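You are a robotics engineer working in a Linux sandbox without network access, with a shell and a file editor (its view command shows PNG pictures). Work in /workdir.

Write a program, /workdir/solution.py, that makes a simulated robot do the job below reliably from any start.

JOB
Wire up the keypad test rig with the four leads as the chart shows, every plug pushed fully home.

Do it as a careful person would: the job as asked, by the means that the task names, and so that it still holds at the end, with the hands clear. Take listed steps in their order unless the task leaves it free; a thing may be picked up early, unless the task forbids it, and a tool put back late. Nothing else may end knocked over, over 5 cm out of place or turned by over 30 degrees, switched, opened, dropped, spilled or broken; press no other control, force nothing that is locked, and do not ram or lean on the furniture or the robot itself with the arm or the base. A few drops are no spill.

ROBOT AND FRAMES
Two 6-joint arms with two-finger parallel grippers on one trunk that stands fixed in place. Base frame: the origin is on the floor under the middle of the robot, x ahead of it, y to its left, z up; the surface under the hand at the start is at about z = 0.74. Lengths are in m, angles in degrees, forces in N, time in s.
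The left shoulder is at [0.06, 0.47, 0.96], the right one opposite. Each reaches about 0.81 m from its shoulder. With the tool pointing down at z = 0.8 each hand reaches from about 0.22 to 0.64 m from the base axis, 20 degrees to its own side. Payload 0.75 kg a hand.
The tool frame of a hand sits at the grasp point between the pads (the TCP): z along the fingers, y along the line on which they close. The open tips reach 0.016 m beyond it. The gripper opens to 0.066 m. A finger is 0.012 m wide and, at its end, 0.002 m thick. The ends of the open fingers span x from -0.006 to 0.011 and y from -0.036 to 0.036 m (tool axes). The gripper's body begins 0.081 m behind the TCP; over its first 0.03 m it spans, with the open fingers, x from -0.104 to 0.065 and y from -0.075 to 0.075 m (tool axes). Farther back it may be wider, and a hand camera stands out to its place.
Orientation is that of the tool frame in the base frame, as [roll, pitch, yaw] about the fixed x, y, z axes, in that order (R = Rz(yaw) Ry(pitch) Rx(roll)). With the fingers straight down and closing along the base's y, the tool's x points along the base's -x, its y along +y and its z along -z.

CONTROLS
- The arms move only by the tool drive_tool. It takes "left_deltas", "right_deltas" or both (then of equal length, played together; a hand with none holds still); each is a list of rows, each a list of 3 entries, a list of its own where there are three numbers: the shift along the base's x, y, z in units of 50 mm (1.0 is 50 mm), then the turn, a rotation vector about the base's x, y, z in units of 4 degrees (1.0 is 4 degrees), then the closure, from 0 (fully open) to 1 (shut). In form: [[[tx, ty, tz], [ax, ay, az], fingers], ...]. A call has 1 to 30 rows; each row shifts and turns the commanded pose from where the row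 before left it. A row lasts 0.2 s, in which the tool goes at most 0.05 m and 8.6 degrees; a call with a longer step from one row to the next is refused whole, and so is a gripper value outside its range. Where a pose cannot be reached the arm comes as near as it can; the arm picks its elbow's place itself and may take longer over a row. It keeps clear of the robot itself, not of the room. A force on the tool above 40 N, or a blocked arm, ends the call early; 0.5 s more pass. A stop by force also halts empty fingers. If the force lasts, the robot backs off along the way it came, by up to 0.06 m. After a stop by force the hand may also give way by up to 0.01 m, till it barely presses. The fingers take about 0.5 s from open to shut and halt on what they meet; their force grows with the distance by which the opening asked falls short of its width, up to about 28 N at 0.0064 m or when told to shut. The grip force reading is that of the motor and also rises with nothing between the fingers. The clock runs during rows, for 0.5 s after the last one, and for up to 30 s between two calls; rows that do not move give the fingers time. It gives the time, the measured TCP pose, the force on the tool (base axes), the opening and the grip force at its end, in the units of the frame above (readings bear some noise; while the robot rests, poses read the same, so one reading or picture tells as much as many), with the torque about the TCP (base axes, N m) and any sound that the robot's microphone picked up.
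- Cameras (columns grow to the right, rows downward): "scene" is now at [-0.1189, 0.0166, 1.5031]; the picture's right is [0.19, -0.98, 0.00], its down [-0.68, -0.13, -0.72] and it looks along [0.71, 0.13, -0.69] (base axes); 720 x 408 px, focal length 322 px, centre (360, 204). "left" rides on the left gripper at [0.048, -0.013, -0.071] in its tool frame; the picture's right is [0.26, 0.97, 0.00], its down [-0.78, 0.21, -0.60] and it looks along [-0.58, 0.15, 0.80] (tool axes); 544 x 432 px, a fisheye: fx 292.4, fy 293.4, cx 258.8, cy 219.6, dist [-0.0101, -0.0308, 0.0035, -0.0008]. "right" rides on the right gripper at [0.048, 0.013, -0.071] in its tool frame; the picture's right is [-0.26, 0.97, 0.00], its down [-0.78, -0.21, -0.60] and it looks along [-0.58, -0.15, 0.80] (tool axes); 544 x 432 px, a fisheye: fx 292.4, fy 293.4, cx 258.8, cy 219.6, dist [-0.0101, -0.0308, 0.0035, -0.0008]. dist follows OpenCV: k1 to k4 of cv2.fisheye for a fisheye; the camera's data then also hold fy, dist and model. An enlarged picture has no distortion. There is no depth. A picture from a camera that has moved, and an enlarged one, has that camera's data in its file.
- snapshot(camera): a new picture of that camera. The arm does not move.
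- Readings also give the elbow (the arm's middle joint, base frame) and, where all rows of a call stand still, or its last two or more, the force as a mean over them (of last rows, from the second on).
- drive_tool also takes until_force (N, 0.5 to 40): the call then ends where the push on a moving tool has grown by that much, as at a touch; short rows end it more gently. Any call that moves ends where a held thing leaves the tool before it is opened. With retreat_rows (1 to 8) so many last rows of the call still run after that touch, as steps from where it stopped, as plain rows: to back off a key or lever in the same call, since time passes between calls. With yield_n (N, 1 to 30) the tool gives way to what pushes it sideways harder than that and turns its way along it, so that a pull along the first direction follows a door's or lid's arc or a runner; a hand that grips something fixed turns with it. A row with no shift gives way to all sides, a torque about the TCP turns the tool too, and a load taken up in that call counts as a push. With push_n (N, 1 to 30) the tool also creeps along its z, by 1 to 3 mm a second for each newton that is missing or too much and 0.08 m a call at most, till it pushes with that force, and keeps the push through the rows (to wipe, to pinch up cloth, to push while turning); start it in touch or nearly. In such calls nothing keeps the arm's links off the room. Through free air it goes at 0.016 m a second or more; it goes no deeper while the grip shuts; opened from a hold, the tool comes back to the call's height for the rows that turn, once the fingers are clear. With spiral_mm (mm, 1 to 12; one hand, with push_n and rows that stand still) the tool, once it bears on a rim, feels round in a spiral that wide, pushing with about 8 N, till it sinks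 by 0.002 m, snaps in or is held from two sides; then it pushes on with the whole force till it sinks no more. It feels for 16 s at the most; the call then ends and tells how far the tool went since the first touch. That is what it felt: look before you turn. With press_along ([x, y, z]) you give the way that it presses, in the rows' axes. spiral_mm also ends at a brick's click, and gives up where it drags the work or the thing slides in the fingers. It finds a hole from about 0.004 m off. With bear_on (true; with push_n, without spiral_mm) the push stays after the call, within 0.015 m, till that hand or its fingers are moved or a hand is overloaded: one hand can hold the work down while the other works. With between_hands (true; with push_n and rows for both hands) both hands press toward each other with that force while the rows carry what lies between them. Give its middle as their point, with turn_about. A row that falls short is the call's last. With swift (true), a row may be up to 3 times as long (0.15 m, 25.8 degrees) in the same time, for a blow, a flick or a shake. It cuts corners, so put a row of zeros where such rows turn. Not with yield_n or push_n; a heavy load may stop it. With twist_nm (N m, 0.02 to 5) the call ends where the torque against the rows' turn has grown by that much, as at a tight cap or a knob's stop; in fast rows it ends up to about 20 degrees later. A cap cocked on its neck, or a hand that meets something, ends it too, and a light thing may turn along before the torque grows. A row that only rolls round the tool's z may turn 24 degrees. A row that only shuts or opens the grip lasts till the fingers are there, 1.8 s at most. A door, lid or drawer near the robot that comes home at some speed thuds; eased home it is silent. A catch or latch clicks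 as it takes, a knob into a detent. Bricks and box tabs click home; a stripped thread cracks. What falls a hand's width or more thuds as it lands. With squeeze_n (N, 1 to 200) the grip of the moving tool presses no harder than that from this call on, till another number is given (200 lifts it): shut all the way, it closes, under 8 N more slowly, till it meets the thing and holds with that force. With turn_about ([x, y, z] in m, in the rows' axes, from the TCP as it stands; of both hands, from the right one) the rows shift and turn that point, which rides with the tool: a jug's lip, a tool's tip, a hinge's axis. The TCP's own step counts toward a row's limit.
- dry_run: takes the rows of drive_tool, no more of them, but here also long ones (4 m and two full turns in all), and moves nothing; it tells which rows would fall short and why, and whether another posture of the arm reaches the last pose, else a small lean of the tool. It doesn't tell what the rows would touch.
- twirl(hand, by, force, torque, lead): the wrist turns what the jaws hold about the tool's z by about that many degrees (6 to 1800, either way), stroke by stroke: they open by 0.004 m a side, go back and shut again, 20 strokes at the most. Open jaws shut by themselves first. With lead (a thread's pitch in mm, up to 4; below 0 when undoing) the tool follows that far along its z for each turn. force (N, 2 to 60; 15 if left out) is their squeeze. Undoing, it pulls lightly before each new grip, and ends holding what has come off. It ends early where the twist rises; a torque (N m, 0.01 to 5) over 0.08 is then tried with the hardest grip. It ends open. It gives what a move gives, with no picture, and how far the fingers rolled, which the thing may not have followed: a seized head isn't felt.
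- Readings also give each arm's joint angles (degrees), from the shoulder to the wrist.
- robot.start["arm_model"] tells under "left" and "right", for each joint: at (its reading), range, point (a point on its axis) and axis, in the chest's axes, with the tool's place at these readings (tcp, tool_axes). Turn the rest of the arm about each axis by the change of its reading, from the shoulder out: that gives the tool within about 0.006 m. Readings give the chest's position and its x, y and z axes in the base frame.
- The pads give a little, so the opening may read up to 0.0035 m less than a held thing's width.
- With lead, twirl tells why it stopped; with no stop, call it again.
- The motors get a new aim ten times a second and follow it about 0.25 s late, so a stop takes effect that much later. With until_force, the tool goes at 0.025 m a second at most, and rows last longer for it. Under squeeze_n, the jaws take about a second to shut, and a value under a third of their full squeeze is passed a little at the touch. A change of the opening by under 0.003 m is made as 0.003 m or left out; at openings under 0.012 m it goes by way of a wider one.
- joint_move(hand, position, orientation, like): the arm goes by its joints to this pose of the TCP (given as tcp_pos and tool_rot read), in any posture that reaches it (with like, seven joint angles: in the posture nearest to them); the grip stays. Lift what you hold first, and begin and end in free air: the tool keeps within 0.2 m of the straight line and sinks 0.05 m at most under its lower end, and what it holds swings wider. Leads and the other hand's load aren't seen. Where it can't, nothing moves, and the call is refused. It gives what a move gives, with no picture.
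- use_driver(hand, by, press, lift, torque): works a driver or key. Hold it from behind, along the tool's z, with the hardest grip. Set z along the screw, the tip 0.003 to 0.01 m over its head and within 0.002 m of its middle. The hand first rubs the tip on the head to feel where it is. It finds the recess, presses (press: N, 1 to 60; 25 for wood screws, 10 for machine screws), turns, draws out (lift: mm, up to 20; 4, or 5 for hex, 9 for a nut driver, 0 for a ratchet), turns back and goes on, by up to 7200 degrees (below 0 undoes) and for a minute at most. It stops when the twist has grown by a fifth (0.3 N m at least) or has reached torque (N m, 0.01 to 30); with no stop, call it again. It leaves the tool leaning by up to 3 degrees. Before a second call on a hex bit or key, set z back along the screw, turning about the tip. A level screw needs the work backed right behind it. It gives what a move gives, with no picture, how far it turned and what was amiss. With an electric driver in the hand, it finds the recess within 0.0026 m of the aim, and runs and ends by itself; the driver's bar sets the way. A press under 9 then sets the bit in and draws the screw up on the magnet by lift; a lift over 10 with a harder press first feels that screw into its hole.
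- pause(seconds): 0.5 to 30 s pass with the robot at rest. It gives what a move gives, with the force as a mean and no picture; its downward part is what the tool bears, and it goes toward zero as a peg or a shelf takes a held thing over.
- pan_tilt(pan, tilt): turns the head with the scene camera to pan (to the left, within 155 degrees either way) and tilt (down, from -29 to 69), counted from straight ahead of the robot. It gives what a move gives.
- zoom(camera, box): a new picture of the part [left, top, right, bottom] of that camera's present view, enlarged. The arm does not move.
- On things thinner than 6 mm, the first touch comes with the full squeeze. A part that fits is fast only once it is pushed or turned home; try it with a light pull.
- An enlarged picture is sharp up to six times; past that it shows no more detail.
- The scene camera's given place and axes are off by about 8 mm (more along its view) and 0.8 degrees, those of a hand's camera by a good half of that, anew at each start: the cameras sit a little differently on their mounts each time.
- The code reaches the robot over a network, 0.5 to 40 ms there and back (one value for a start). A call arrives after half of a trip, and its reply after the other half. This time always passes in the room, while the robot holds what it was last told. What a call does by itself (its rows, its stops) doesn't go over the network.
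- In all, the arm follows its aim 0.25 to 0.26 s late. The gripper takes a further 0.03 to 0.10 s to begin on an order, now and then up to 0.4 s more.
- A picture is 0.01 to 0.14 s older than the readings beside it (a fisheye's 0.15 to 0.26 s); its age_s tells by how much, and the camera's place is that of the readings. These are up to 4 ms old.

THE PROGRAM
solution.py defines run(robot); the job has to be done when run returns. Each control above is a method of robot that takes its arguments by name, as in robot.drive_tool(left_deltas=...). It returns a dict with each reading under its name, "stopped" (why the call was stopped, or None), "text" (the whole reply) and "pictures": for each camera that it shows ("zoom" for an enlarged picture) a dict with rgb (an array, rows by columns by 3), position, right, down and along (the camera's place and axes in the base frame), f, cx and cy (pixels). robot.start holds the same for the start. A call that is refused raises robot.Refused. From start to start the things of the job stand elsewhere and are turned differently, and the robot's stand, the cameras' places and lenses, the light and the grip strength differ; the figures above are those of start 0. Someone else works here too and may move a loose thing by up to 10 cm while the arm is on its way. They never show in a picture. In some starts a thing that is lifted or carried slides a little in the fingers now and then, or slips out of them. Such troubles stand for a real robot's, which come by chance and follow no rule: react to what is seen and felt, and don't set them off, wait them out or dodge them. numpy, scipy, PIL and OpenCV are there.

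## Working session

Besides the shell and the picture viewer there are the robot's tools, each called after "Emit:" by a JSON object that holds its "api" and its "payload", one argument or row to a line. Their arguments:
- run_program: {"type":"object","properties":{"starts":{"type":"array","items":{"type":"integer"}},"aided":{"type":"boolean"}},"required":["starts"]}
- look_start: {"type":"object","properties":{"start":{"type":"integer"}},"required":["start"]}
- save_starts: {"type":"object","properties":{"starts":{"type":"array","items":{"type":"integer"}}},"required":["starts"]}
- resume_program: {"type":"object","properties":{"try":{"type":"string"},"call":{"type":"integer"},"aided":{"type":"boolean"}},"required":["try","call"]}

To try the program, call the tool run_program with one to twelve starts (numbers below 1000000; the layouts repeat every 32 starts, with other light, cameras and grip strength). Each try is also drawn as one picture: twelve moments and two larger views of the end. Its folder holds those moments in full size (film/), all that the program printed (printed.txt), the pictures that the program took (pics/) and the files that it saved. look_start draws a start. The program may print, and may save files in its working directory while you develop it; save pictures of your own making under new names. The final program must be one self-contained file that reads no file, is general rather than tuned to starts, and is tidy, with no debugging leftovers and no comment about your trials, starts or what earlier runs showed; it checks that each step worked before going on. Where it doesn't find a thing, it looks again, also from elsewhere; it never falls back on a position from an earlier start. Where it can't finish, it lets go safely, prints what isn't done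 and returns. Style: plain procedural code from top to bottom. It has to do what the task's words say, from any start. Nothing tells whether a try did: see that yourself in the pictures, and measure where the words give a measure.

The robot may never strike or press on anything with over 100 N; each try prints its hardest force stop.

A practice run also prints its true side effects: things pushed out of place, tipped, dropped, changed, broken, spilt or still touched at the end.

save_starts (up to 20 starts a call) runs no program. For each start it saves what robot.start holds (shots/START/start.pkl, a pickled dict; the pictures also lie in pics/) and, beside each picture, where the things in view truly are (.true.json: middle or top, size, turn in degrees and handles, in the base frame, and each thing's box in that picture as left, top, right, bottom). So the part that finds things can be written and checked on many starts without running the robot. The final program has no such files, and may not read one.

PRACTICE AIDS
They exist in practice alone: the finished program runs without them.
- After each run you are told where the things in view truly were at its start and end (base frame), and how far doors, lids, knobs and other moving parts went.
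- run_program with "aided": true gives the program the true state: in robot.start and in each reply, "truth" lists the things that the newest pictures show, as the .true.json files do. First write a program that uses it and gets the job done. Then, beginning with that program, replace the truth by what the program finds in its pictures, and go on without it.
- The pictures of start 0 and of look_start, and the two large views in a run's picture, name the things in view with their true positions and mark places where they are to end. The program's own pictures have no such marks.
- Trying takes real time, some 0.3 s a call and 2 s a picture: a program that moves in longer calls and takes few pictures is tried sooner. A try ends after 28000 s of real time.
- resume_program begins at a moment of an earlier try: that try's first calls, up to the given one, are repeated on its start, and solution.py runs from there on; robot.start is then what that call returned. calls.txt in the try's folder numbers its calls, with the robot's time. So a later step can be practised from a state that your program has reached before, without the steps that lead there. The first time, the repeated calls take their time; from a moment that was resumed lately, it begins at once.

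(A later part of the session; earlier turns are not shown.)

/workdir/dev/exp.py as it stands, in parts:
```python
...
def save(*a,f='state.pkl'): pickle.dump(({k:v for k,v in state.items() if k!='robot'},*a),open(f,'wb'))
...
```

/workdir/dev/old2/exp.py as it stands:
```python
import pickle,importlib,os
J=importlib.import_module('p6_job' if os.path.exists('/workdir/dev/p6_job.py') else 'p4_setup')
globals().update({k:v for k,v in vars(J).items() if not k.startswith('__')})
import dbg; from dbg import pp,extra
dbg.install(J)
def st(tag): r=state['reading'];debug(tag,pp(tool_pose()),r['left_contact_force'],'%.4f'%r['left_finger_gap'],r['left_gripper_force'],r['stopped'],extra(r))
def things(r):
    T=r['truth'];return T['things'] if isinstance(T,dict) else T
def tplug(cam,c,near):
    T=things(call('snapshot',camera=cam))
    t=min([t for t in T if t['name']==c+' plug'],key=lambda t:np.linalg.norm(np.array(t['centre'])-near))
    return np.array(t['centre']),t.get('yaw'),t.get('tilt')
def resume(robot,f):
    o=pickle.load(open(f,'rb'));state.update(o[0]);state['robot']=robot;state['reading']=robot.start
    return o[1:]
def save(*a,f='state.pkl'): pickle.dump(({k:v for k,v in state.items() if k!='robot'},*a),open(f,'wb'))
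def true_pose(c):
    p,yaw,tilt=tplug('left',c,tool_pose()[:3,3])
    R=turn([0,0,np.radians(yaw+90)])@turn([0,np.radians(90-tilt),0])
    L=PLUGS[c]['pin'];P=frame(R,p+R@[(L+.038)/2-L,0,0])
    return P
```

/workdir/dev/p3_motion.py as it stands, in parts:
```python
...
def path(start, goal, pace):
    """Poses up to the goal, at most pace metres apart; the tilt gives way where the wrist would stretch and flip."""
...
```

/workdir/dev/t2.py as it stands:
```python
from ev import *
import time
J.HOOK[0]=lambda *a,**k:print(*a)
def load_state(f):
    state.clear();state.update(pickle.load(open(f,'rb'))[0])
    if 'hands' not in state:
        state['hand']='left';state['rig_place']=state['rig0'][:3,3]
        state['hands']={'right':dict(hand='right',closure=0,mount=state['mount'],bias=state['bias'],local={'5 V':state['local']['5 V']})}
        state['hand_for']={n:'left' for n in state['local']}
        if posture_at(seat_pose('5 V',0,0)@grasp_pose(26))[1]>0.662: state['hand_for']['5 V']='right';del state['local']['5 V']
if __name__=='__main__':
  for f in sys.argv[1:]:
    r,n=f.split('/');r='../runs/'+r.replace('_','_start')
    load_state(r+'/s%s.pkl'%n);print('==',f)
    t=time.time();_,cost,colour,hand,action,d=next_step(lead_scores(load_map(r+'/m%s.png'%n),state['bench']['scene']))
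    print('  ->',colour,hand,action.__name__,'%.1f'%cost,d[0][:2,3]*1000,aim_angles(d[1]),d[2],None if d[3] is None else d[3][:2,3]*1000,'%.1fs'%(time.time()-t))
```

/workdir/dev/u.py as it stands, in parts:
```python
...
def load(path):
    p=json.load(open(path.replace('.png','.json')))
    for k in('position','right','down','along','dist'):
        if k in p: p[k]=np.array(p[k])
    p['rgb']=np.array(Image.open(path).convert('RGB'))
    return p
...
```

View /workdir/runs/085_start233/film.png

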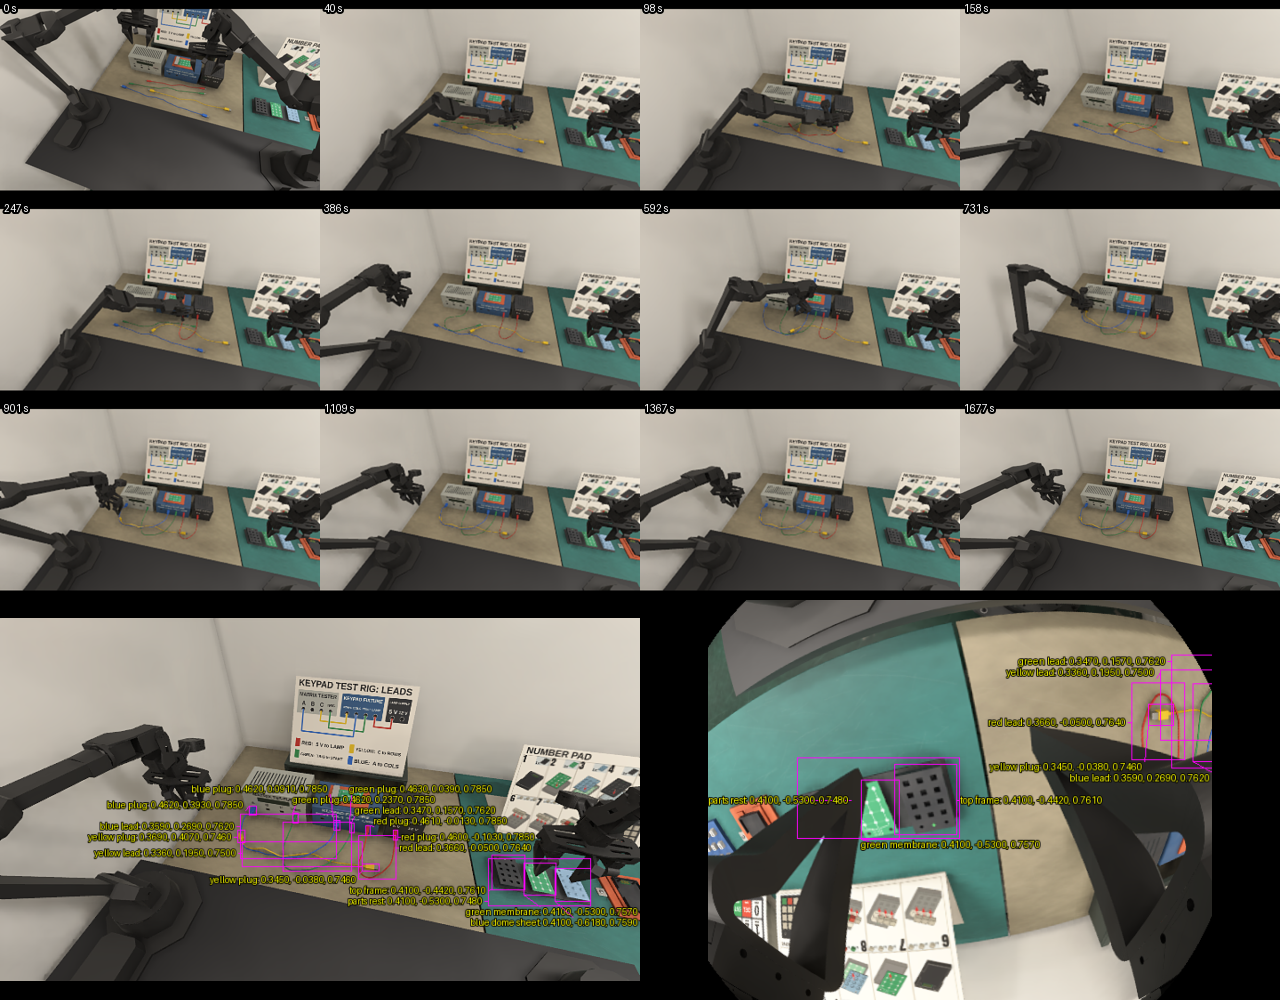

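```bash
cd /workdir/runs/085_start233; ls pics | tail -80 | tr '\n' ' '; echo; sed -n 1300,1416p calls.txt | tr '\n' ';'; cat /workdir/dev/exp.py; cat /workdir/dev/am.py; cat /workdir/dev/t4.py
```

```text
885_zoom.json 885_zoom.png 887_left.json 887_left.png 889_left.json 889_left.png 891_left.json 891_left.png 895_zoom.json 895_zoom.png 897_zoom.json 897_zoom.png 904_zoom.json 904_zoom.png 912_zoom.json 912_zoom.png 920_zoom.json 920_zoom.png 925_zoom.json 925_zoom.png 926_zoom.json 926_zoom.png 927_zoom.json 927_zoom.png 929_left.json 929_left.png 931_left.json 931_left.png 933_left.json 933_left.png 936_zoom.json 936_zoom.png 941_zoom.json 941_zoom.png 942_zoom.json 942_zoom.png 943_zoom.json 943_zoom.png 945_left.json 945_left.png 947_left.json 947_left.png 949_left.json 949_left.png 952_zoom.json 952_zoom.png 954_zoom.json 954_zoom.png 961_zoom.json 961_zoom.png 965_zoom.json 965_zoom.png 966_zoom.json 966_zoom.png 967_zoom.json 967_zoom.png 969_left.json 969_left.png 971_left.json 971_left.png 973_left.json 973_left.png 976_zoom.json 976_zoom.png 978_zoom.json 978_zoom.png 985_zoom.json 985_zoom.png 989_zoom.json 989_zoom.png 990_zoom.json 990_zoom.png 991_zoom.json 991_zoom.png 993_left.json 993_left.png 995_left.json 995_left.png 998_left.json 998_left.png 
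1300 1555.6 s drive_tool;1301 1555.7 s snapshot;1302 1557.6 s drive_tool;1303 1557.6 s snapshot;1304 1560.1 s drive_tool;1305 1560.9 s drive_tool;1306 1560.9 s zoom;1307 1561.6 s drive_tool;1308 1561.6 s zoom;1309 1562.5 s drive_tool;1310 1563.2 s drive_tool;1311 1565.1 s drive_tool;1312 1567.1 s drive_tool;1313 1569.0 s drive_tool;1314 1570.3 s drive_tool;1315 1570.3 s zoom;1316 1571.5 s drive_tool;1317 1572.8 s drive_tool;1318 1574.5 s drive_tool;1319 1574.5 s zoom;1320 1574.9 s zoom;1321 1574.9 s zoom;1322 1577.0 s drive_tool;1323 1577.0 s snapshot;1324 1579.5 s drive_tool;1325 1579.5 s snapshot;1326 1581.4 s drive_tool;1327 1581.4 s snapshot;1328 1583.4 s drive_tool;1329 1584.3 s drive_tool;1330 1584.3 s zoom;1331 1585.4 s drive_tool;1332 1585.4 s zoom;1333 1586.4 s drive_tool;1334 1586.4 s zoom;1335 1587.5 s drive_tool;1336 1588.4 s drive_tool;1337 1590.7 s drive_tool;1338 1592.1 s drive_tool;1339 1594.0 s drive_tool;1340 1595.9 s drive_tool;1341 1597.8 s drive_tool;1342 1599.8 s drive_tool;1343 1601.1 s drive_tool;1344 1602.4 s drive_tool;1345 1604.1 s drive_tool;1346 1606.0 s drive_tool;1347 1606.1 s zoom;1348 1606.4 s zoom;1349 1606.4 s zoom;1350 1608.5 s drive_tool;1351 1608.5 s snapshot;1352 1611.3 s drive_tool;1353 1611.3 s snapshot;1354 1613.0 s drive_tool;1355 1613.0 s snapshot;1356 1616.2 s drive_tool;1357 1617.0 s drive_tool;1358 1617.0 s zoom;1359 1618.4 s drive_tool;1360 1619.5 s drive_tool;1361 1621.4 s drive_tool;1362 1621.5 s zoom;1363 1621.8 s zoom;1364 1621.8 s zoom;1365 1623.8 s drive_tool;1366 1623.9 s snapshot;1367 1626.3 s drive_tool;1368 1626.3 s snapshot;1369 1628.1 s drive_tool;1370 1628.2 s snapshot;1371 1630.6 s drive_tool;1372 1631.3 s drive_tool;1373 1631.3 s zoom;1374 1632.5 s drive_tool;1375 1633.6 s drive_tool;1376 1635.3 s drive_tool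;1377 1635.3 s zoom;1378 1635.7 s zoom;1379 1635.7 s zoom;1380 1637.9 s drive_tool;1381 1637.9 s snapshot;1382 1640.5 s drive_tool;1383 1640.5 s snapshot;1384 1642.4 s drive_tool;1385 1642.4 s snapshot;1386 1644.3 s drive_tool;1387 1645.4 s drive_tool;1388 1645.4 s zoom;1389 1646.3 s drive_tool;1390 1646.4 s zoom;1391 1647.3 s drive_tool;1392 1648.2 s drive_tool;1393 1650.2 s drive_tool;1394 1652.1 s drive_tool;1395 1654.0 s drive_tool;1396 1655.9 s drive_tool;1397 1655.9 s zoom;1398 1657.1 s drive_tool;1399 1658.8 s drive_tool;1400 1660.7 s drive_tool;1401 1660.7 s zoom;1402 1661.0 s zoom;1403 1661.1 s zoom;1404 1663.5 s drive_tool;1405 1663.5 s snapshot;1406 1666.8 s drive_tool;1407 1666.8 s snapshot;1408 1668.7 s drive_tool;1409 1668.7 s snapshot;1410 1670.6 s drive_tool;1411 1671.5 s drive_tool;1412 1671.5 s zoom;1413 1673.5 s drive_tool;1414 1675.2 s drive_tool;1415 1676.7 s drive_tool;1416 1676.7 s zoom;import pickle,importlib,os
J=importlib.import_module('p9_run')
globals().update({k:v for k,v in vars(J).items() if not k.startswith('__')})
import dbg; from dbg import pp,extra
dbg.install(J)
def st(tag): r=state['reading'];debug(tag,pp(tool_pose()),r['left_contact_force'],'%.4f'%r['left_finger_gap'],r['left_gripper_force'],r['stopped'],extra(r))
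def things(r):
    T=r['truth'];return T['things'] if isinstance(T,dict) else T
def tplug(cam,c,near):
    T=things(call('snapshot',camera=cam))
    t=min([t for t in T if t['name']==c+' plug'],key=lambda t:np.linalg.norm(np.array(t['centre'])-near))
    return np.array(t['centre']),t.get('yaw'),t.get('tilt')
def resume(robot,f):
    o=pickle.load(open(f,'rb'));state.update(o[0]);state['robot']=robot;state['reading']=robot.start
    return o[1:]
def save(*a,f='state.pkl'): pickle.dump(({k:v for k,v in state.items() if k!='robot'},*a),open(f,'wb'))
def true_pose(c):
    p,yaw,tilt=tplug('left',c,tool_pose()[:3,3])
    R=turn([0,0,np.radians(yaw+90)])@turn([0,np.radians(90-tilt),0])
    L=PLUGS[c]['pin'];P=frame(R,p+R@[(L+.038)/2-L,0,0])
    return P
import glob,sys
from PIL import Image,ImageDraw
ims=[]
for a in sys.argv[1:]:
    r,_,n=a.partition(':');lo,_,hi=(n or '0-99').partition('-')
    for f in sorted(glob.glob('../runs/'+r.replace('_','_start')+'/m*.png'))[int(lo):int(hi)]:
        im=Image.open(f).crop((60,0,900,320)).resize((420,160),Image.LANCZOS);ImageDraw.Draw(im).text((3,149),f[8:],fill=(255,255,255));ims.append(im)
W,H=ims[0].size;M=Image.new('RGB',(W*4,H*((len(ims)+3)//4)))
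for i,im in enumerate(ims): M.paste(im,(i%4*W,i//4*H))
M.save('/tmp/a.png')
from t2 import *
for f in sys.argv[1:]:
    r,n=f.split('/');r='../runs/'+r.replace('_','_start')
    load_state(r+'/s%s.pkl'%n);print('==',f);state['tried']=[]
    t=time.time();_,cost,colour,hand,action,d=next_step(lead_scores(load_map(r+'/m%s.png'%n),state['bench']['scene']))
    use_hand(hand);print("  ->",colour,hand,action.__name__,'%.1f'%cost,d[0][:2,3]*1000,aim_angles(d[1]),d[2],round(wrist_turn(d[0]@d[1])),[(x[:3,3]*1000,aim_angles(x),round(wrist_turn(x))) for x in d[3:] if x is not None],'%.1fs'%(time.time()-t))
```

```bash
cd /workdir/runs/085_start233; python - <<'E'
import glob,json,os,re
from PIL import Image,ImageDraw
fs=sorted(glob.glob('pics/*_zoom.png'),key=lambda f:int(os.path.basename(f).split('_')[0]))
# head maps: last ones
sel=[]
for f in fs:
    j=json.load(open(f[:-4]+'.json'))
    pos=j.get('position')
    sel.append((int(os.path.basename(f).split('_')[0]),pos[2]>1.3,f))
head=[s for s in sel if s[1]]
print([h[0] for h in head])
hand=[s for s in sel if not s[1] and s[0]>600]
print([h[0] for h in hand])
M=Image.new('RGB',(1440,816))
for i,n in enumerate([1403,1402,1416]):
    f=[s for s in sel if s[0]==n][0][2];im=Image.open(f);M.paste(im.resize((720,408)),(i%2*720,i//2*408))
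M.paste(Image.open('pics/1405_left.png').resize((514,408)),(720,408))
M.save('/tmp/a.png')
W=200;hs=hand[:88]
M=Image.new('RGB',(W*8,160*((len(hs)+7)//8)))
for i,(n,_,f) in enumerate(hs):
    im=Image.open(f).resize((W,160));ImageDraw.Draw(im).text((3,3),str(n),fill=(255,255,255));M.paste(im,(i%8*W,i//8*160))
M.save('/tmp/b.png')
E
```

```text
[6, 7, 8, 9, 10, 54, 55, 147, 148, 149, 177, 178, 179, 236, 237, 238, 290, 291, 292, 321, 322, 323, 373, 374, 375, 423, 424, 425, 471, 472, 473, 648, 649, 650, 666, 667, 668, 710, 711, 712, 746, 747, 748, 771, 772, 773, 788, 789, 790, 813, 814, 815, 842, 843, 844, 866, 867, 868, 883, 884, 885, 925, 926, 927, 941, 942, 943, 965, 966, 967, 989, 990, 991, 1015, 1016, 1017, 1039, 1040, 1041, 1064, 1065, 1066, 1089, 1090, 1091, 1104, 1105, 1106, 1119, 1120, 1121, 1148, 1149, 1150, 1163, 1164, 1165, 1188, 1189, 1190, 1213, 1214, 1215, 1228, 1229, 1230, 1243, 1244, 1245, 1268, 1269, 1270, 1296, 1297, 1298, 1311, 1312, 1313, 1336, 1337, 1338, 1360, 1361, 1362, 1384, 1385, 1386, 1413, 1414, 1415, 1428, 1429, 1430, 1443, 1444, 1445, 1467, 1468, 1469, 1482]
[618, 622, 626, 653, 655, 662, 673, 675, 683, 691, 718, 720, 727, 758, 760, 767, 782, 784, 800, 802, 809, 824, 826, 828, 853, 855, 862, 877, 879, 895, 897, 904, 912, 920, 936, 952, 954, 961, 976, 978, 985, 1001, 1003, 1005, 1026, 1028, 1035, 1050, 1052, 1060, 1075, 1077, 1079, 1100, 1115, 1131, 1133, 1135, 1159, 1174, 1176, 1183, 1199, 1201, 1203, 1224, 1239, 1254, 1256, 1264, 1279, 1281, 1283, 1307, 1322, 1324, 1332, 1347, 1349, 1356, 1371, 1373, 1380, 1395, 1397, 1399, 1424, 1439, 1454, 1456, 1463, 1478]Traceback (most recent call last):
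  File "<stdin>", line 16, in <module>
IndexError: list index out of range
```

View /tmp/a.png

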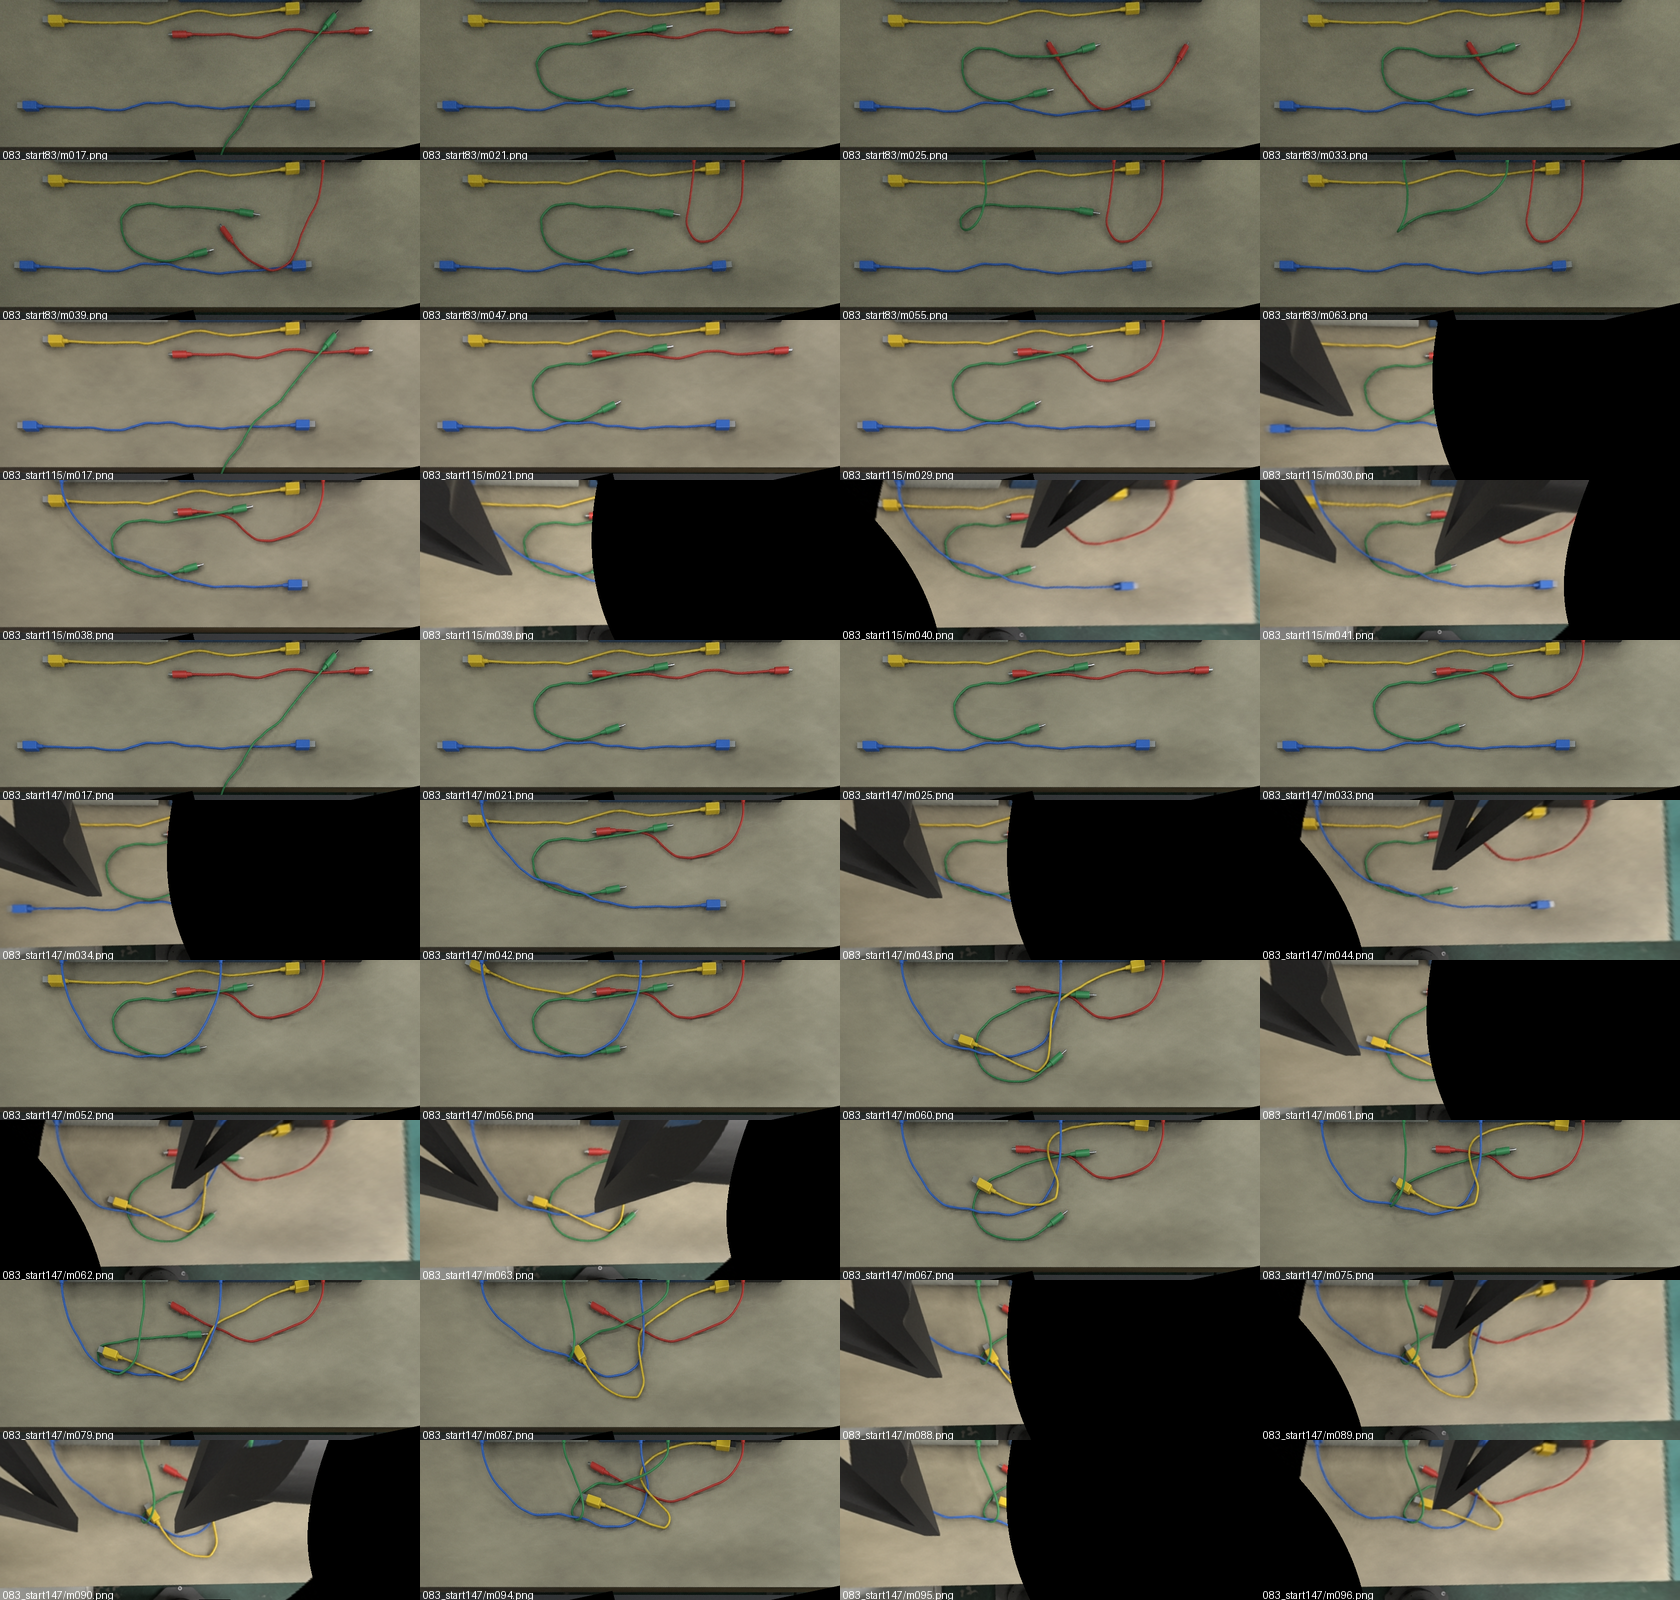

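View /tmp/b.png

```text
The path /tmp/b.png does not exist. Please provide a valid path.
```

```bash
cd /workdir/runs/085_start233; python - <<'E'
import glob,json,os,re
from PIL import Image,ImageDraw
fs=sorted(glob.glob('pics/*_zoom.png'),key=lambda f:int(os.path.basename(f).split('_')[0]))
sel=[]
for f in fs:
    j=json.load(open(f[:-4]+'.json'))
    sel.append((int(os.path.basename(f).split('_')[0]),j['position'][2]>1.3,f))
d={s[0]:s[2] for s in sel}
hand=[s for s in sel if not s[1] and s[0]>600]
ns=[55,149,238,292,323,375,425,473,650,668,712,748,773,790,815,844,885,1469]
M=Image.new('RGB',(1620,306*6))
for i,n in enumerate(ns):
    im=Image.open(d[n]).resize((540,306));ImageDraw.Draw(im).text((3,3),str(n),fill=(255,255,255));M.paste(im,(i%3*540,i//3*306))
M.save('/tmp/a.png')
W=200;hs=hand[:80]
M=Image.new('RGB',(W*8,160*((len(hs)+7)//8)))
for i,(n,_,f) in enumerate(hs):
    im=Image.open(f).resize((W,160));ImageDraw.Draw(im).text((3,3),str(n),fill=(255,255,255));M.paste(im,(i%8*W,i//8*160))
M.save('/tmp/b.png')
E
```

```text
(no output)
```

View /tmp/a.png

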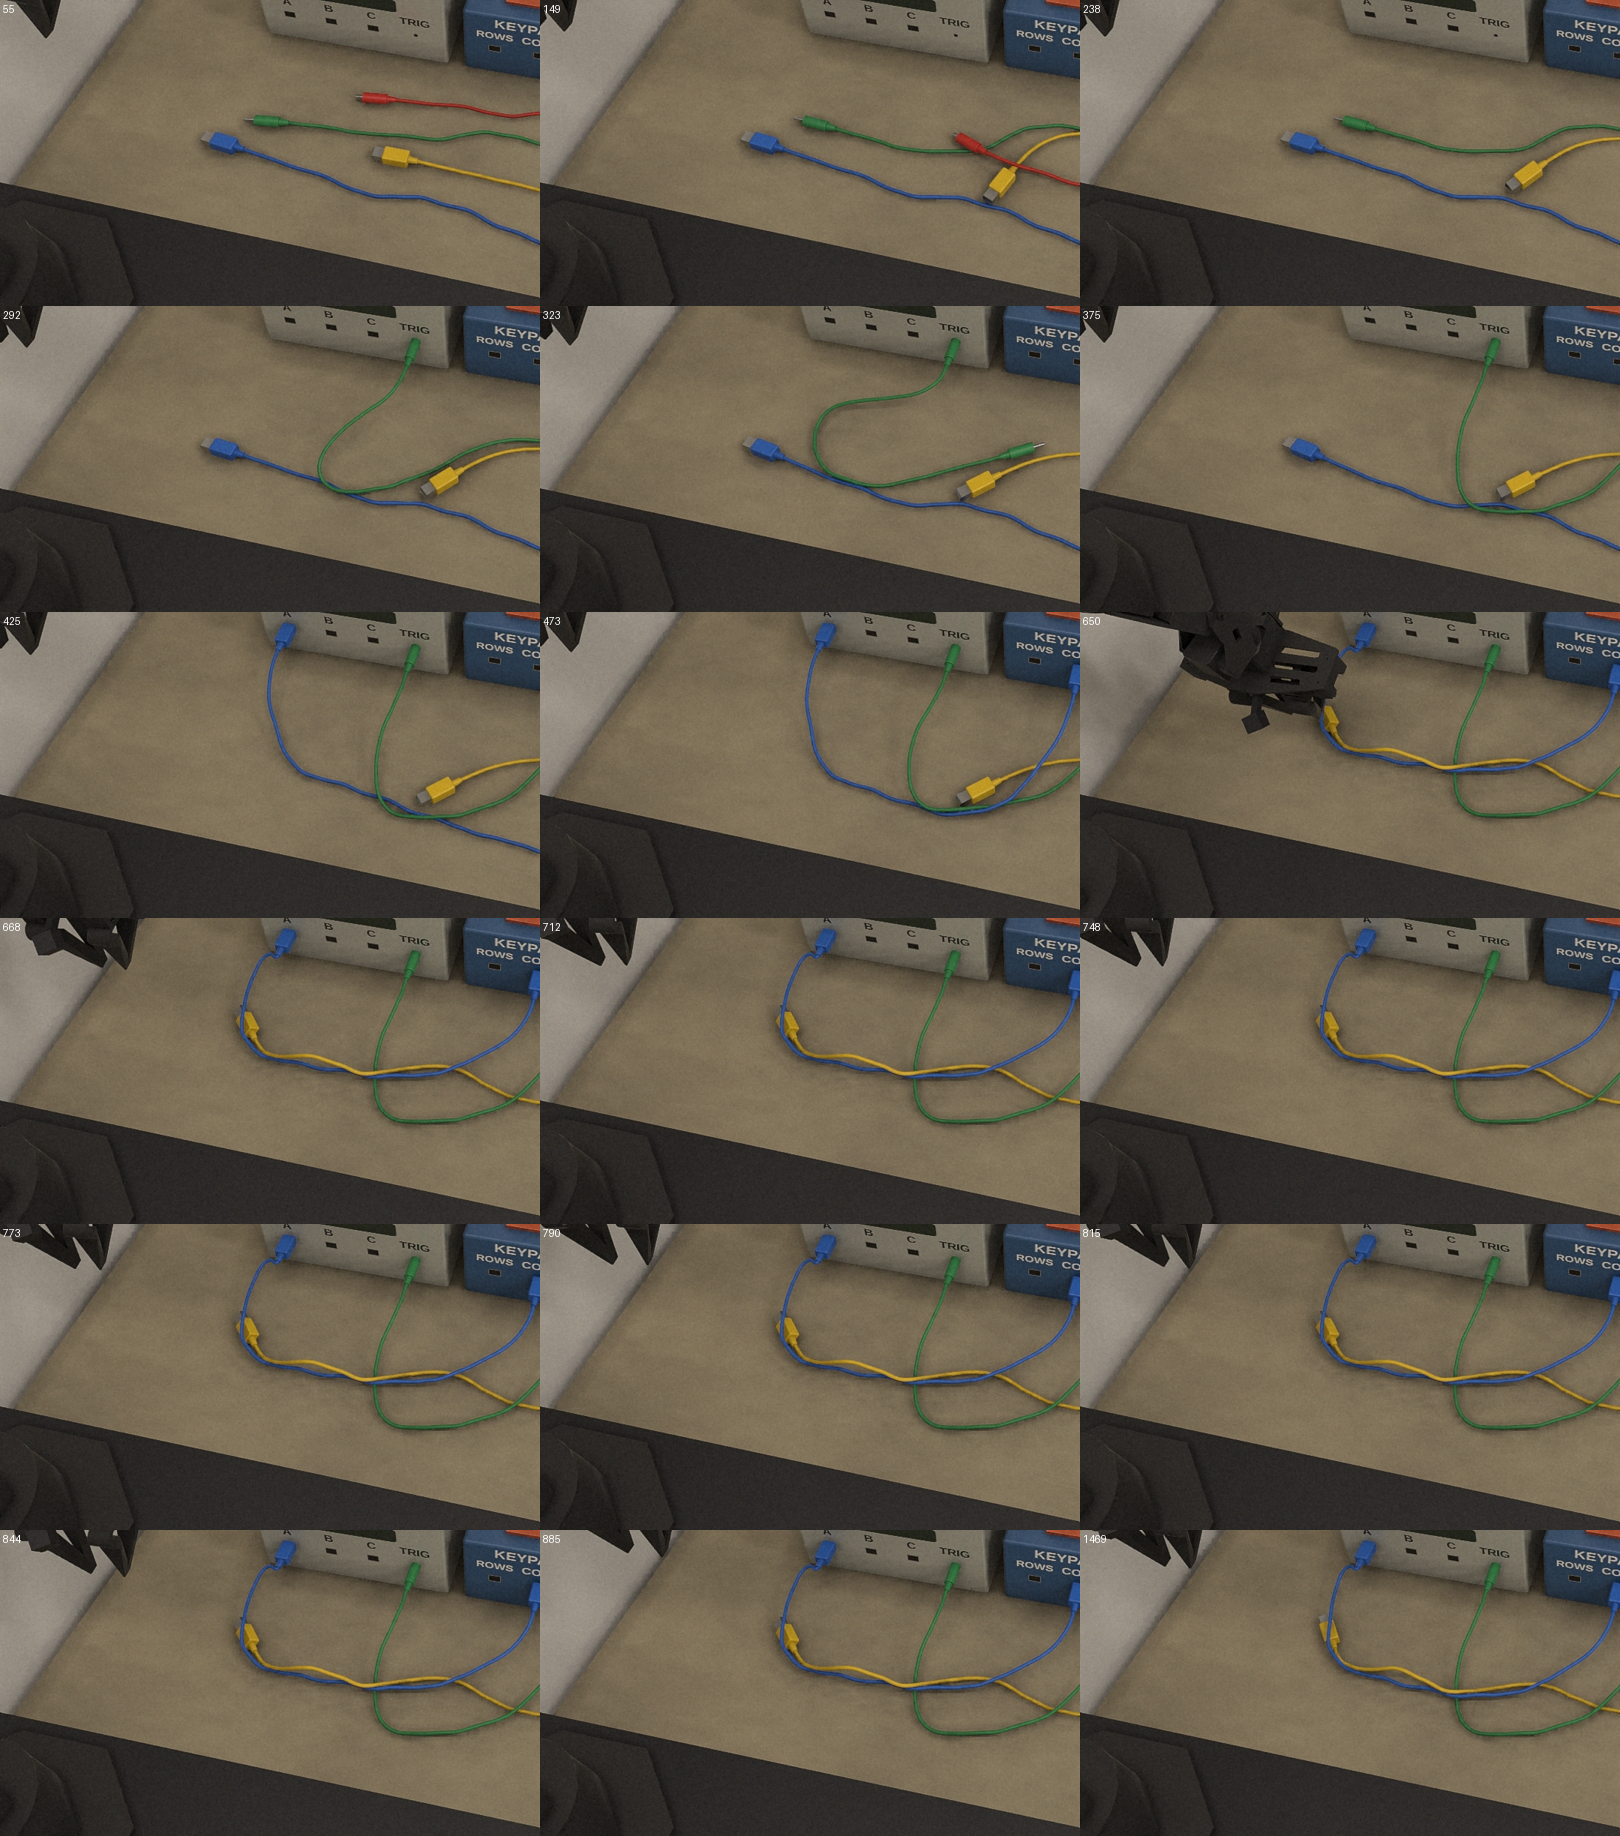

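View /tmp/b.png

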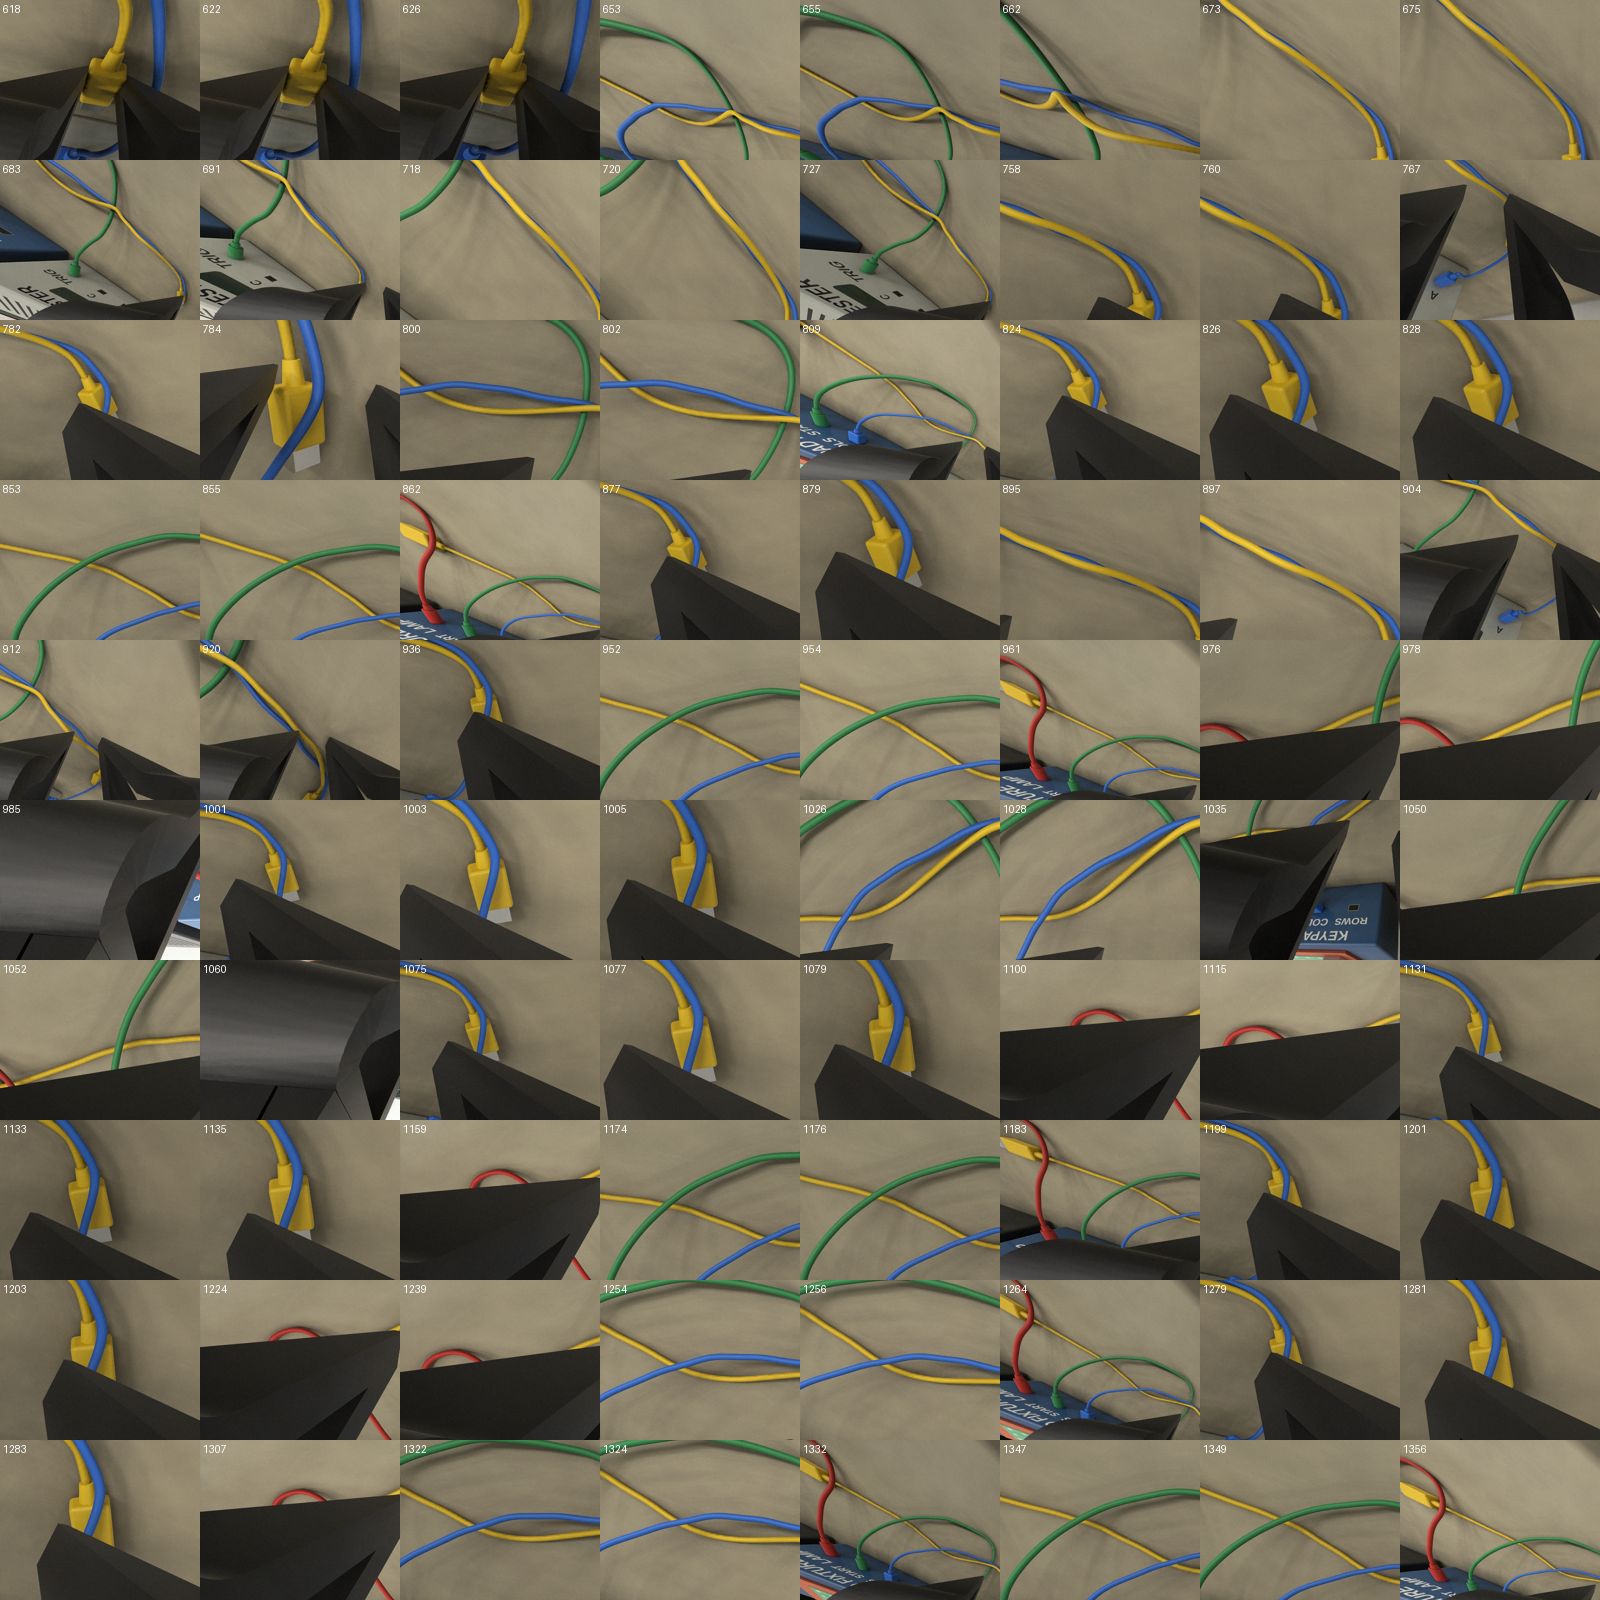

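```bash
cd /workdir/runs/085_start233; python - <<'E'
import glob,json,os,re
import numpy as np
from PIL import Image,ImageDraw
fs=sorted(glob.glob('pics/*.png'),key=lambda f:int(os.path.basename(f).split('_')[0]))
hs=[]
for f in fs:
    n=int(os.path.basename(f).split('_')[0])
    if 473<n<=650:
        j=json.load(open(f[:-4]+'.json'))
        hs.append((n,f));print(n,os.path.basename(f),np.round(j['position'],3))
W=266
M=Image.new('RGB',(W*6,210*((len(hs)+5)//6)))
for i,(n,f) in enumerate(hs):
    im=Image.open(f).resize((W,210));ImageDraw.Draw(im).text((3,3),str(n),fill=(255,255,255));M.paste(im,(i%6*W,i//6*210))
M.save('/tmp/b.png')
E
awk '$1>=440 && $1<=625' calls.txt | tr '\n' ';'
```

```text
478 478_zoom.png [0.412 0.119 0.861]
480 480_zoom.png [0.391 0.124 0.831]
482 482_zoom.png [0.384 0.124 0.822]
489 489_zoom.png [0.402 0.123 0.865]
501 501_zoom.png [0.376 0.364 0.869]
505 505_zoom.png [0.395 0.334 0.859]
509 509_zoom.png [0.448 0.289 0.849]
514 514_zoom.png [0.441 0.231 0.835]
518 518_zoom.png [0.442 0.224 0.841]
522 522_zoom.png [0.46  0.21  0.841]
527 527_zoom.png [0.465 0.194 0.845]
531 531_zoom.png [0.461 0.184 0.848]
536 536_zoom.png [0.468 0.169 0.852]
543 543_zoom.png [0.47  0.149 0.858]
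549 549_zoom.png [0.462 0.229 0.832]
553 553_zoom.png [0.448 0.249 0.827]
571 571_zoom.png [0.34  0.382 0.812]
575 575_zoom.png [0.337 0.385 0.811]
579 579_zoom.png [0.351 0.38  0.814]
618 618_zoom.png [0.345 0.388 0.809]
622 622_zoom.png [0.343 0.388 0.808]
626 626_zoom.png [0.35  0.381 0.809]
648 648_zoom.png [-0.121  0.018  1.5  ]
649 649_zoom.png [-0.121  0.018  1.5  ]
650 650_zoom.png [-0.121  0.018  1.5  ]
440 603.1 s drive_tool;441 605.2 s drive_tool;442 605.3 s zoom;443 609.9 s drive_tool;444 614.4 s drive_tool;445 618.9 s drive_tool;446 623.4 s drive_tool;447 627.6 s drive_tool;448 628.7 s drive_tool;449 629.4 s drive_tool;450 631.4 s drive_tool;451 632.3 s drive_tool;452 633.0 s drive_tool;453 633.0 s zoom;454 633.8 s drive_tool;455 634.6 s drive_tool;456 635.5 s drive_tool;457 635.5 s zoom;458 636.3 s drive_tool;459 637.0 s drive_tool;460 637.8 s drive_tool;461 637.8 s zoom;462 638.8 s drive_tool;463 641.3 s drive_tool;464 642.2 s drive_tool;465 643.0 s drive_tool;466 643.0 s zoom;467 643.8 s drive_tool;468 644.5 s drive_tool;469 645.2 s drive_tool;470 645.3 s zoom;471 646.1 s drive_tool;472 646.8 s drive_tool;473 647.5 s drive_tool;474 647.5 s zoom;475 648.4 s drive_tool;476 650.9 s drive_tool;477 651.6 s drive_tool;478 652.3 s drive_tool;479 652.3 s zoom;480 653.1 s drive_tool;481 653.9 s drive_tool;482 654.6 s drive_tool;483 654.6 s zoom;484 655.4 s drive_tool;485 656.1 s drive_tool;486 656.9 s drive_tool;487 656.9 s zoom;488 657.7 s drive_tool;489 660.2 s drive_tool;490 661.0 s drive_tool;491 661.8 s drive_tool;492 662.5 s drive_tool;493 663.2 s drive_tool;494 663.3 s zoom;495 664.1 s drive_tool;496 664.8 s drive_tool;497 665.5 s drive_tool;498 666.3 s drive_tool;499 667.7 s drive_tool;500 667.7 s zoom;501 669.1 s drive_tool;502 670.4 s drive_tool;503 671.5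 s drive_tool;504 671.5 s zoom;505 672.3 s drive_tool;506 674.9 s drive_tool;507 676.6 s drive_tool;508 677.5 s drive_tool;509 678.4 s drive_tool;510 679.4 s drive_tool;511 680.5 s drive_tool;512 681.5 s drive_tool;513 682.6 s drive_tool;514 684.7 s drive_tool;515 685.9 s drive_tool;516 686.8 s drive_tool;517 688.1 s drive_tool;518 689.4 s drive_tool;519 691.4 s drive_tool;520 692.5 s drive_tool;521 692.5 s zoom;522 693.5 s drive_tool;523 694.8 s drive_tool;524 695.9 s drive_tool;525 695.9 s zoom;526 697.1 s drive_tool;527 698.0 s drive_tool;528 699.1 s drive_tool;529 699.2 s zoom;530 700.0 s drive_tool;531 700.7 s drive_tool;532 701.4 s drive_tool;533 702.2 s drive_tool;534 702.9 s drive_tool;535 703.6 s drive_tool;536 704.3 s drive_tool;537 706.7 s drive_tool;538 709.0 s drive_tool;539 711.3 s drive_tool;540 713.6 s drive_tool;541 714.6 s drive_tool;542 715.3 s drive_tool;543 716.2 s drive_tool;544 716.9 s drive_tool;545 719.2 s drive_tool;546 721.5 s drive_tool;547 723.9 s drive_tool;548 726.2 s drive_tool;549 728.5 s drive_tool;550 730.9 s drive_tool;551 733.2 s drive_tool;552 734.4 s drive_tool;553 735.3 s drive_tool;554 736.2 s drive_tool;555 737.7 s drive_tool;556 739.2 s drive_tool;557 740.8 s drive_tool;558 741.5 s drive_tool;559 742.5 s drive_tool;560 744.0 s drive_tool;561 745.2 s drive_tool;562 746.1 s drive_tool;563 747.0 s drive_tool;564 748.5 s drive_tool;565 749.7 s drive_tool;566 751.2 s drive_tool;567 751.2 s zoom;568 752.4 s drive_tool;569 753.3 s drive_tool;570 754.5 s drive_tool;571 754.5 s zoom;572 755.4 s drive_tool;573 756.6 s drive_tool;574 757.5 s drive_tool;575 757.5 s zoom;576 758.5 s drive_tool;577 761.0 s drive_tool;578 761.9 s drive_tool;579 762.8 s drive_tool;580 763.8 s drive_tool;581 764.7 s drive_tool;582 765.6 s drive_tool;583 766.5 s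 drive_tool;584 767.5 s drive_tool;585 768.4 s drive_tool;586 769.3 s drive_tool;587 770.2 s drive_tool;588 771.2 s drive_tool;589 772.0 s drive_tool;590 773.8 s drive_tool;591 775.7 s drive_tool;592 777.6 s drive_tool;593 779.4 s drive_tool;594 781.1 s drive_tool;595 781.9 s drive_tool;596 781.9 s zoom;597 782.2 s zoom;598 782.2 s zoom;599 784.0 s drive_tool;600 784.7 s drive_tool;601 784.7 s zoom;602 786.0 s drive_tool;603 786.0 s zoom;604 786.7 s drive_tool;605 787.4 s drive_tool;606 789.4 s drive_tool;607 791.3 s drive_tool;608 793.2 s drive_tool;609 795.1 s drive_tool;610 795.1 s zoom;611 796.3 s drive_tool;612 798.0 s drive_tool;613 799.7 s drive_tool;614 799.7 s zoom;615 800.0 s zoom;616 800.0 s zoom;617 802.1 s drive_tool;618 802.1 s snapshot;619 803.8 s drive_tool;620 804.7 s drive_tool;621 804.8 s zoom;622 805.7 s drive_tool;623 805.7 s zoom;624 806.6 s drive_tool;625 807.6 s drive_tool;
```

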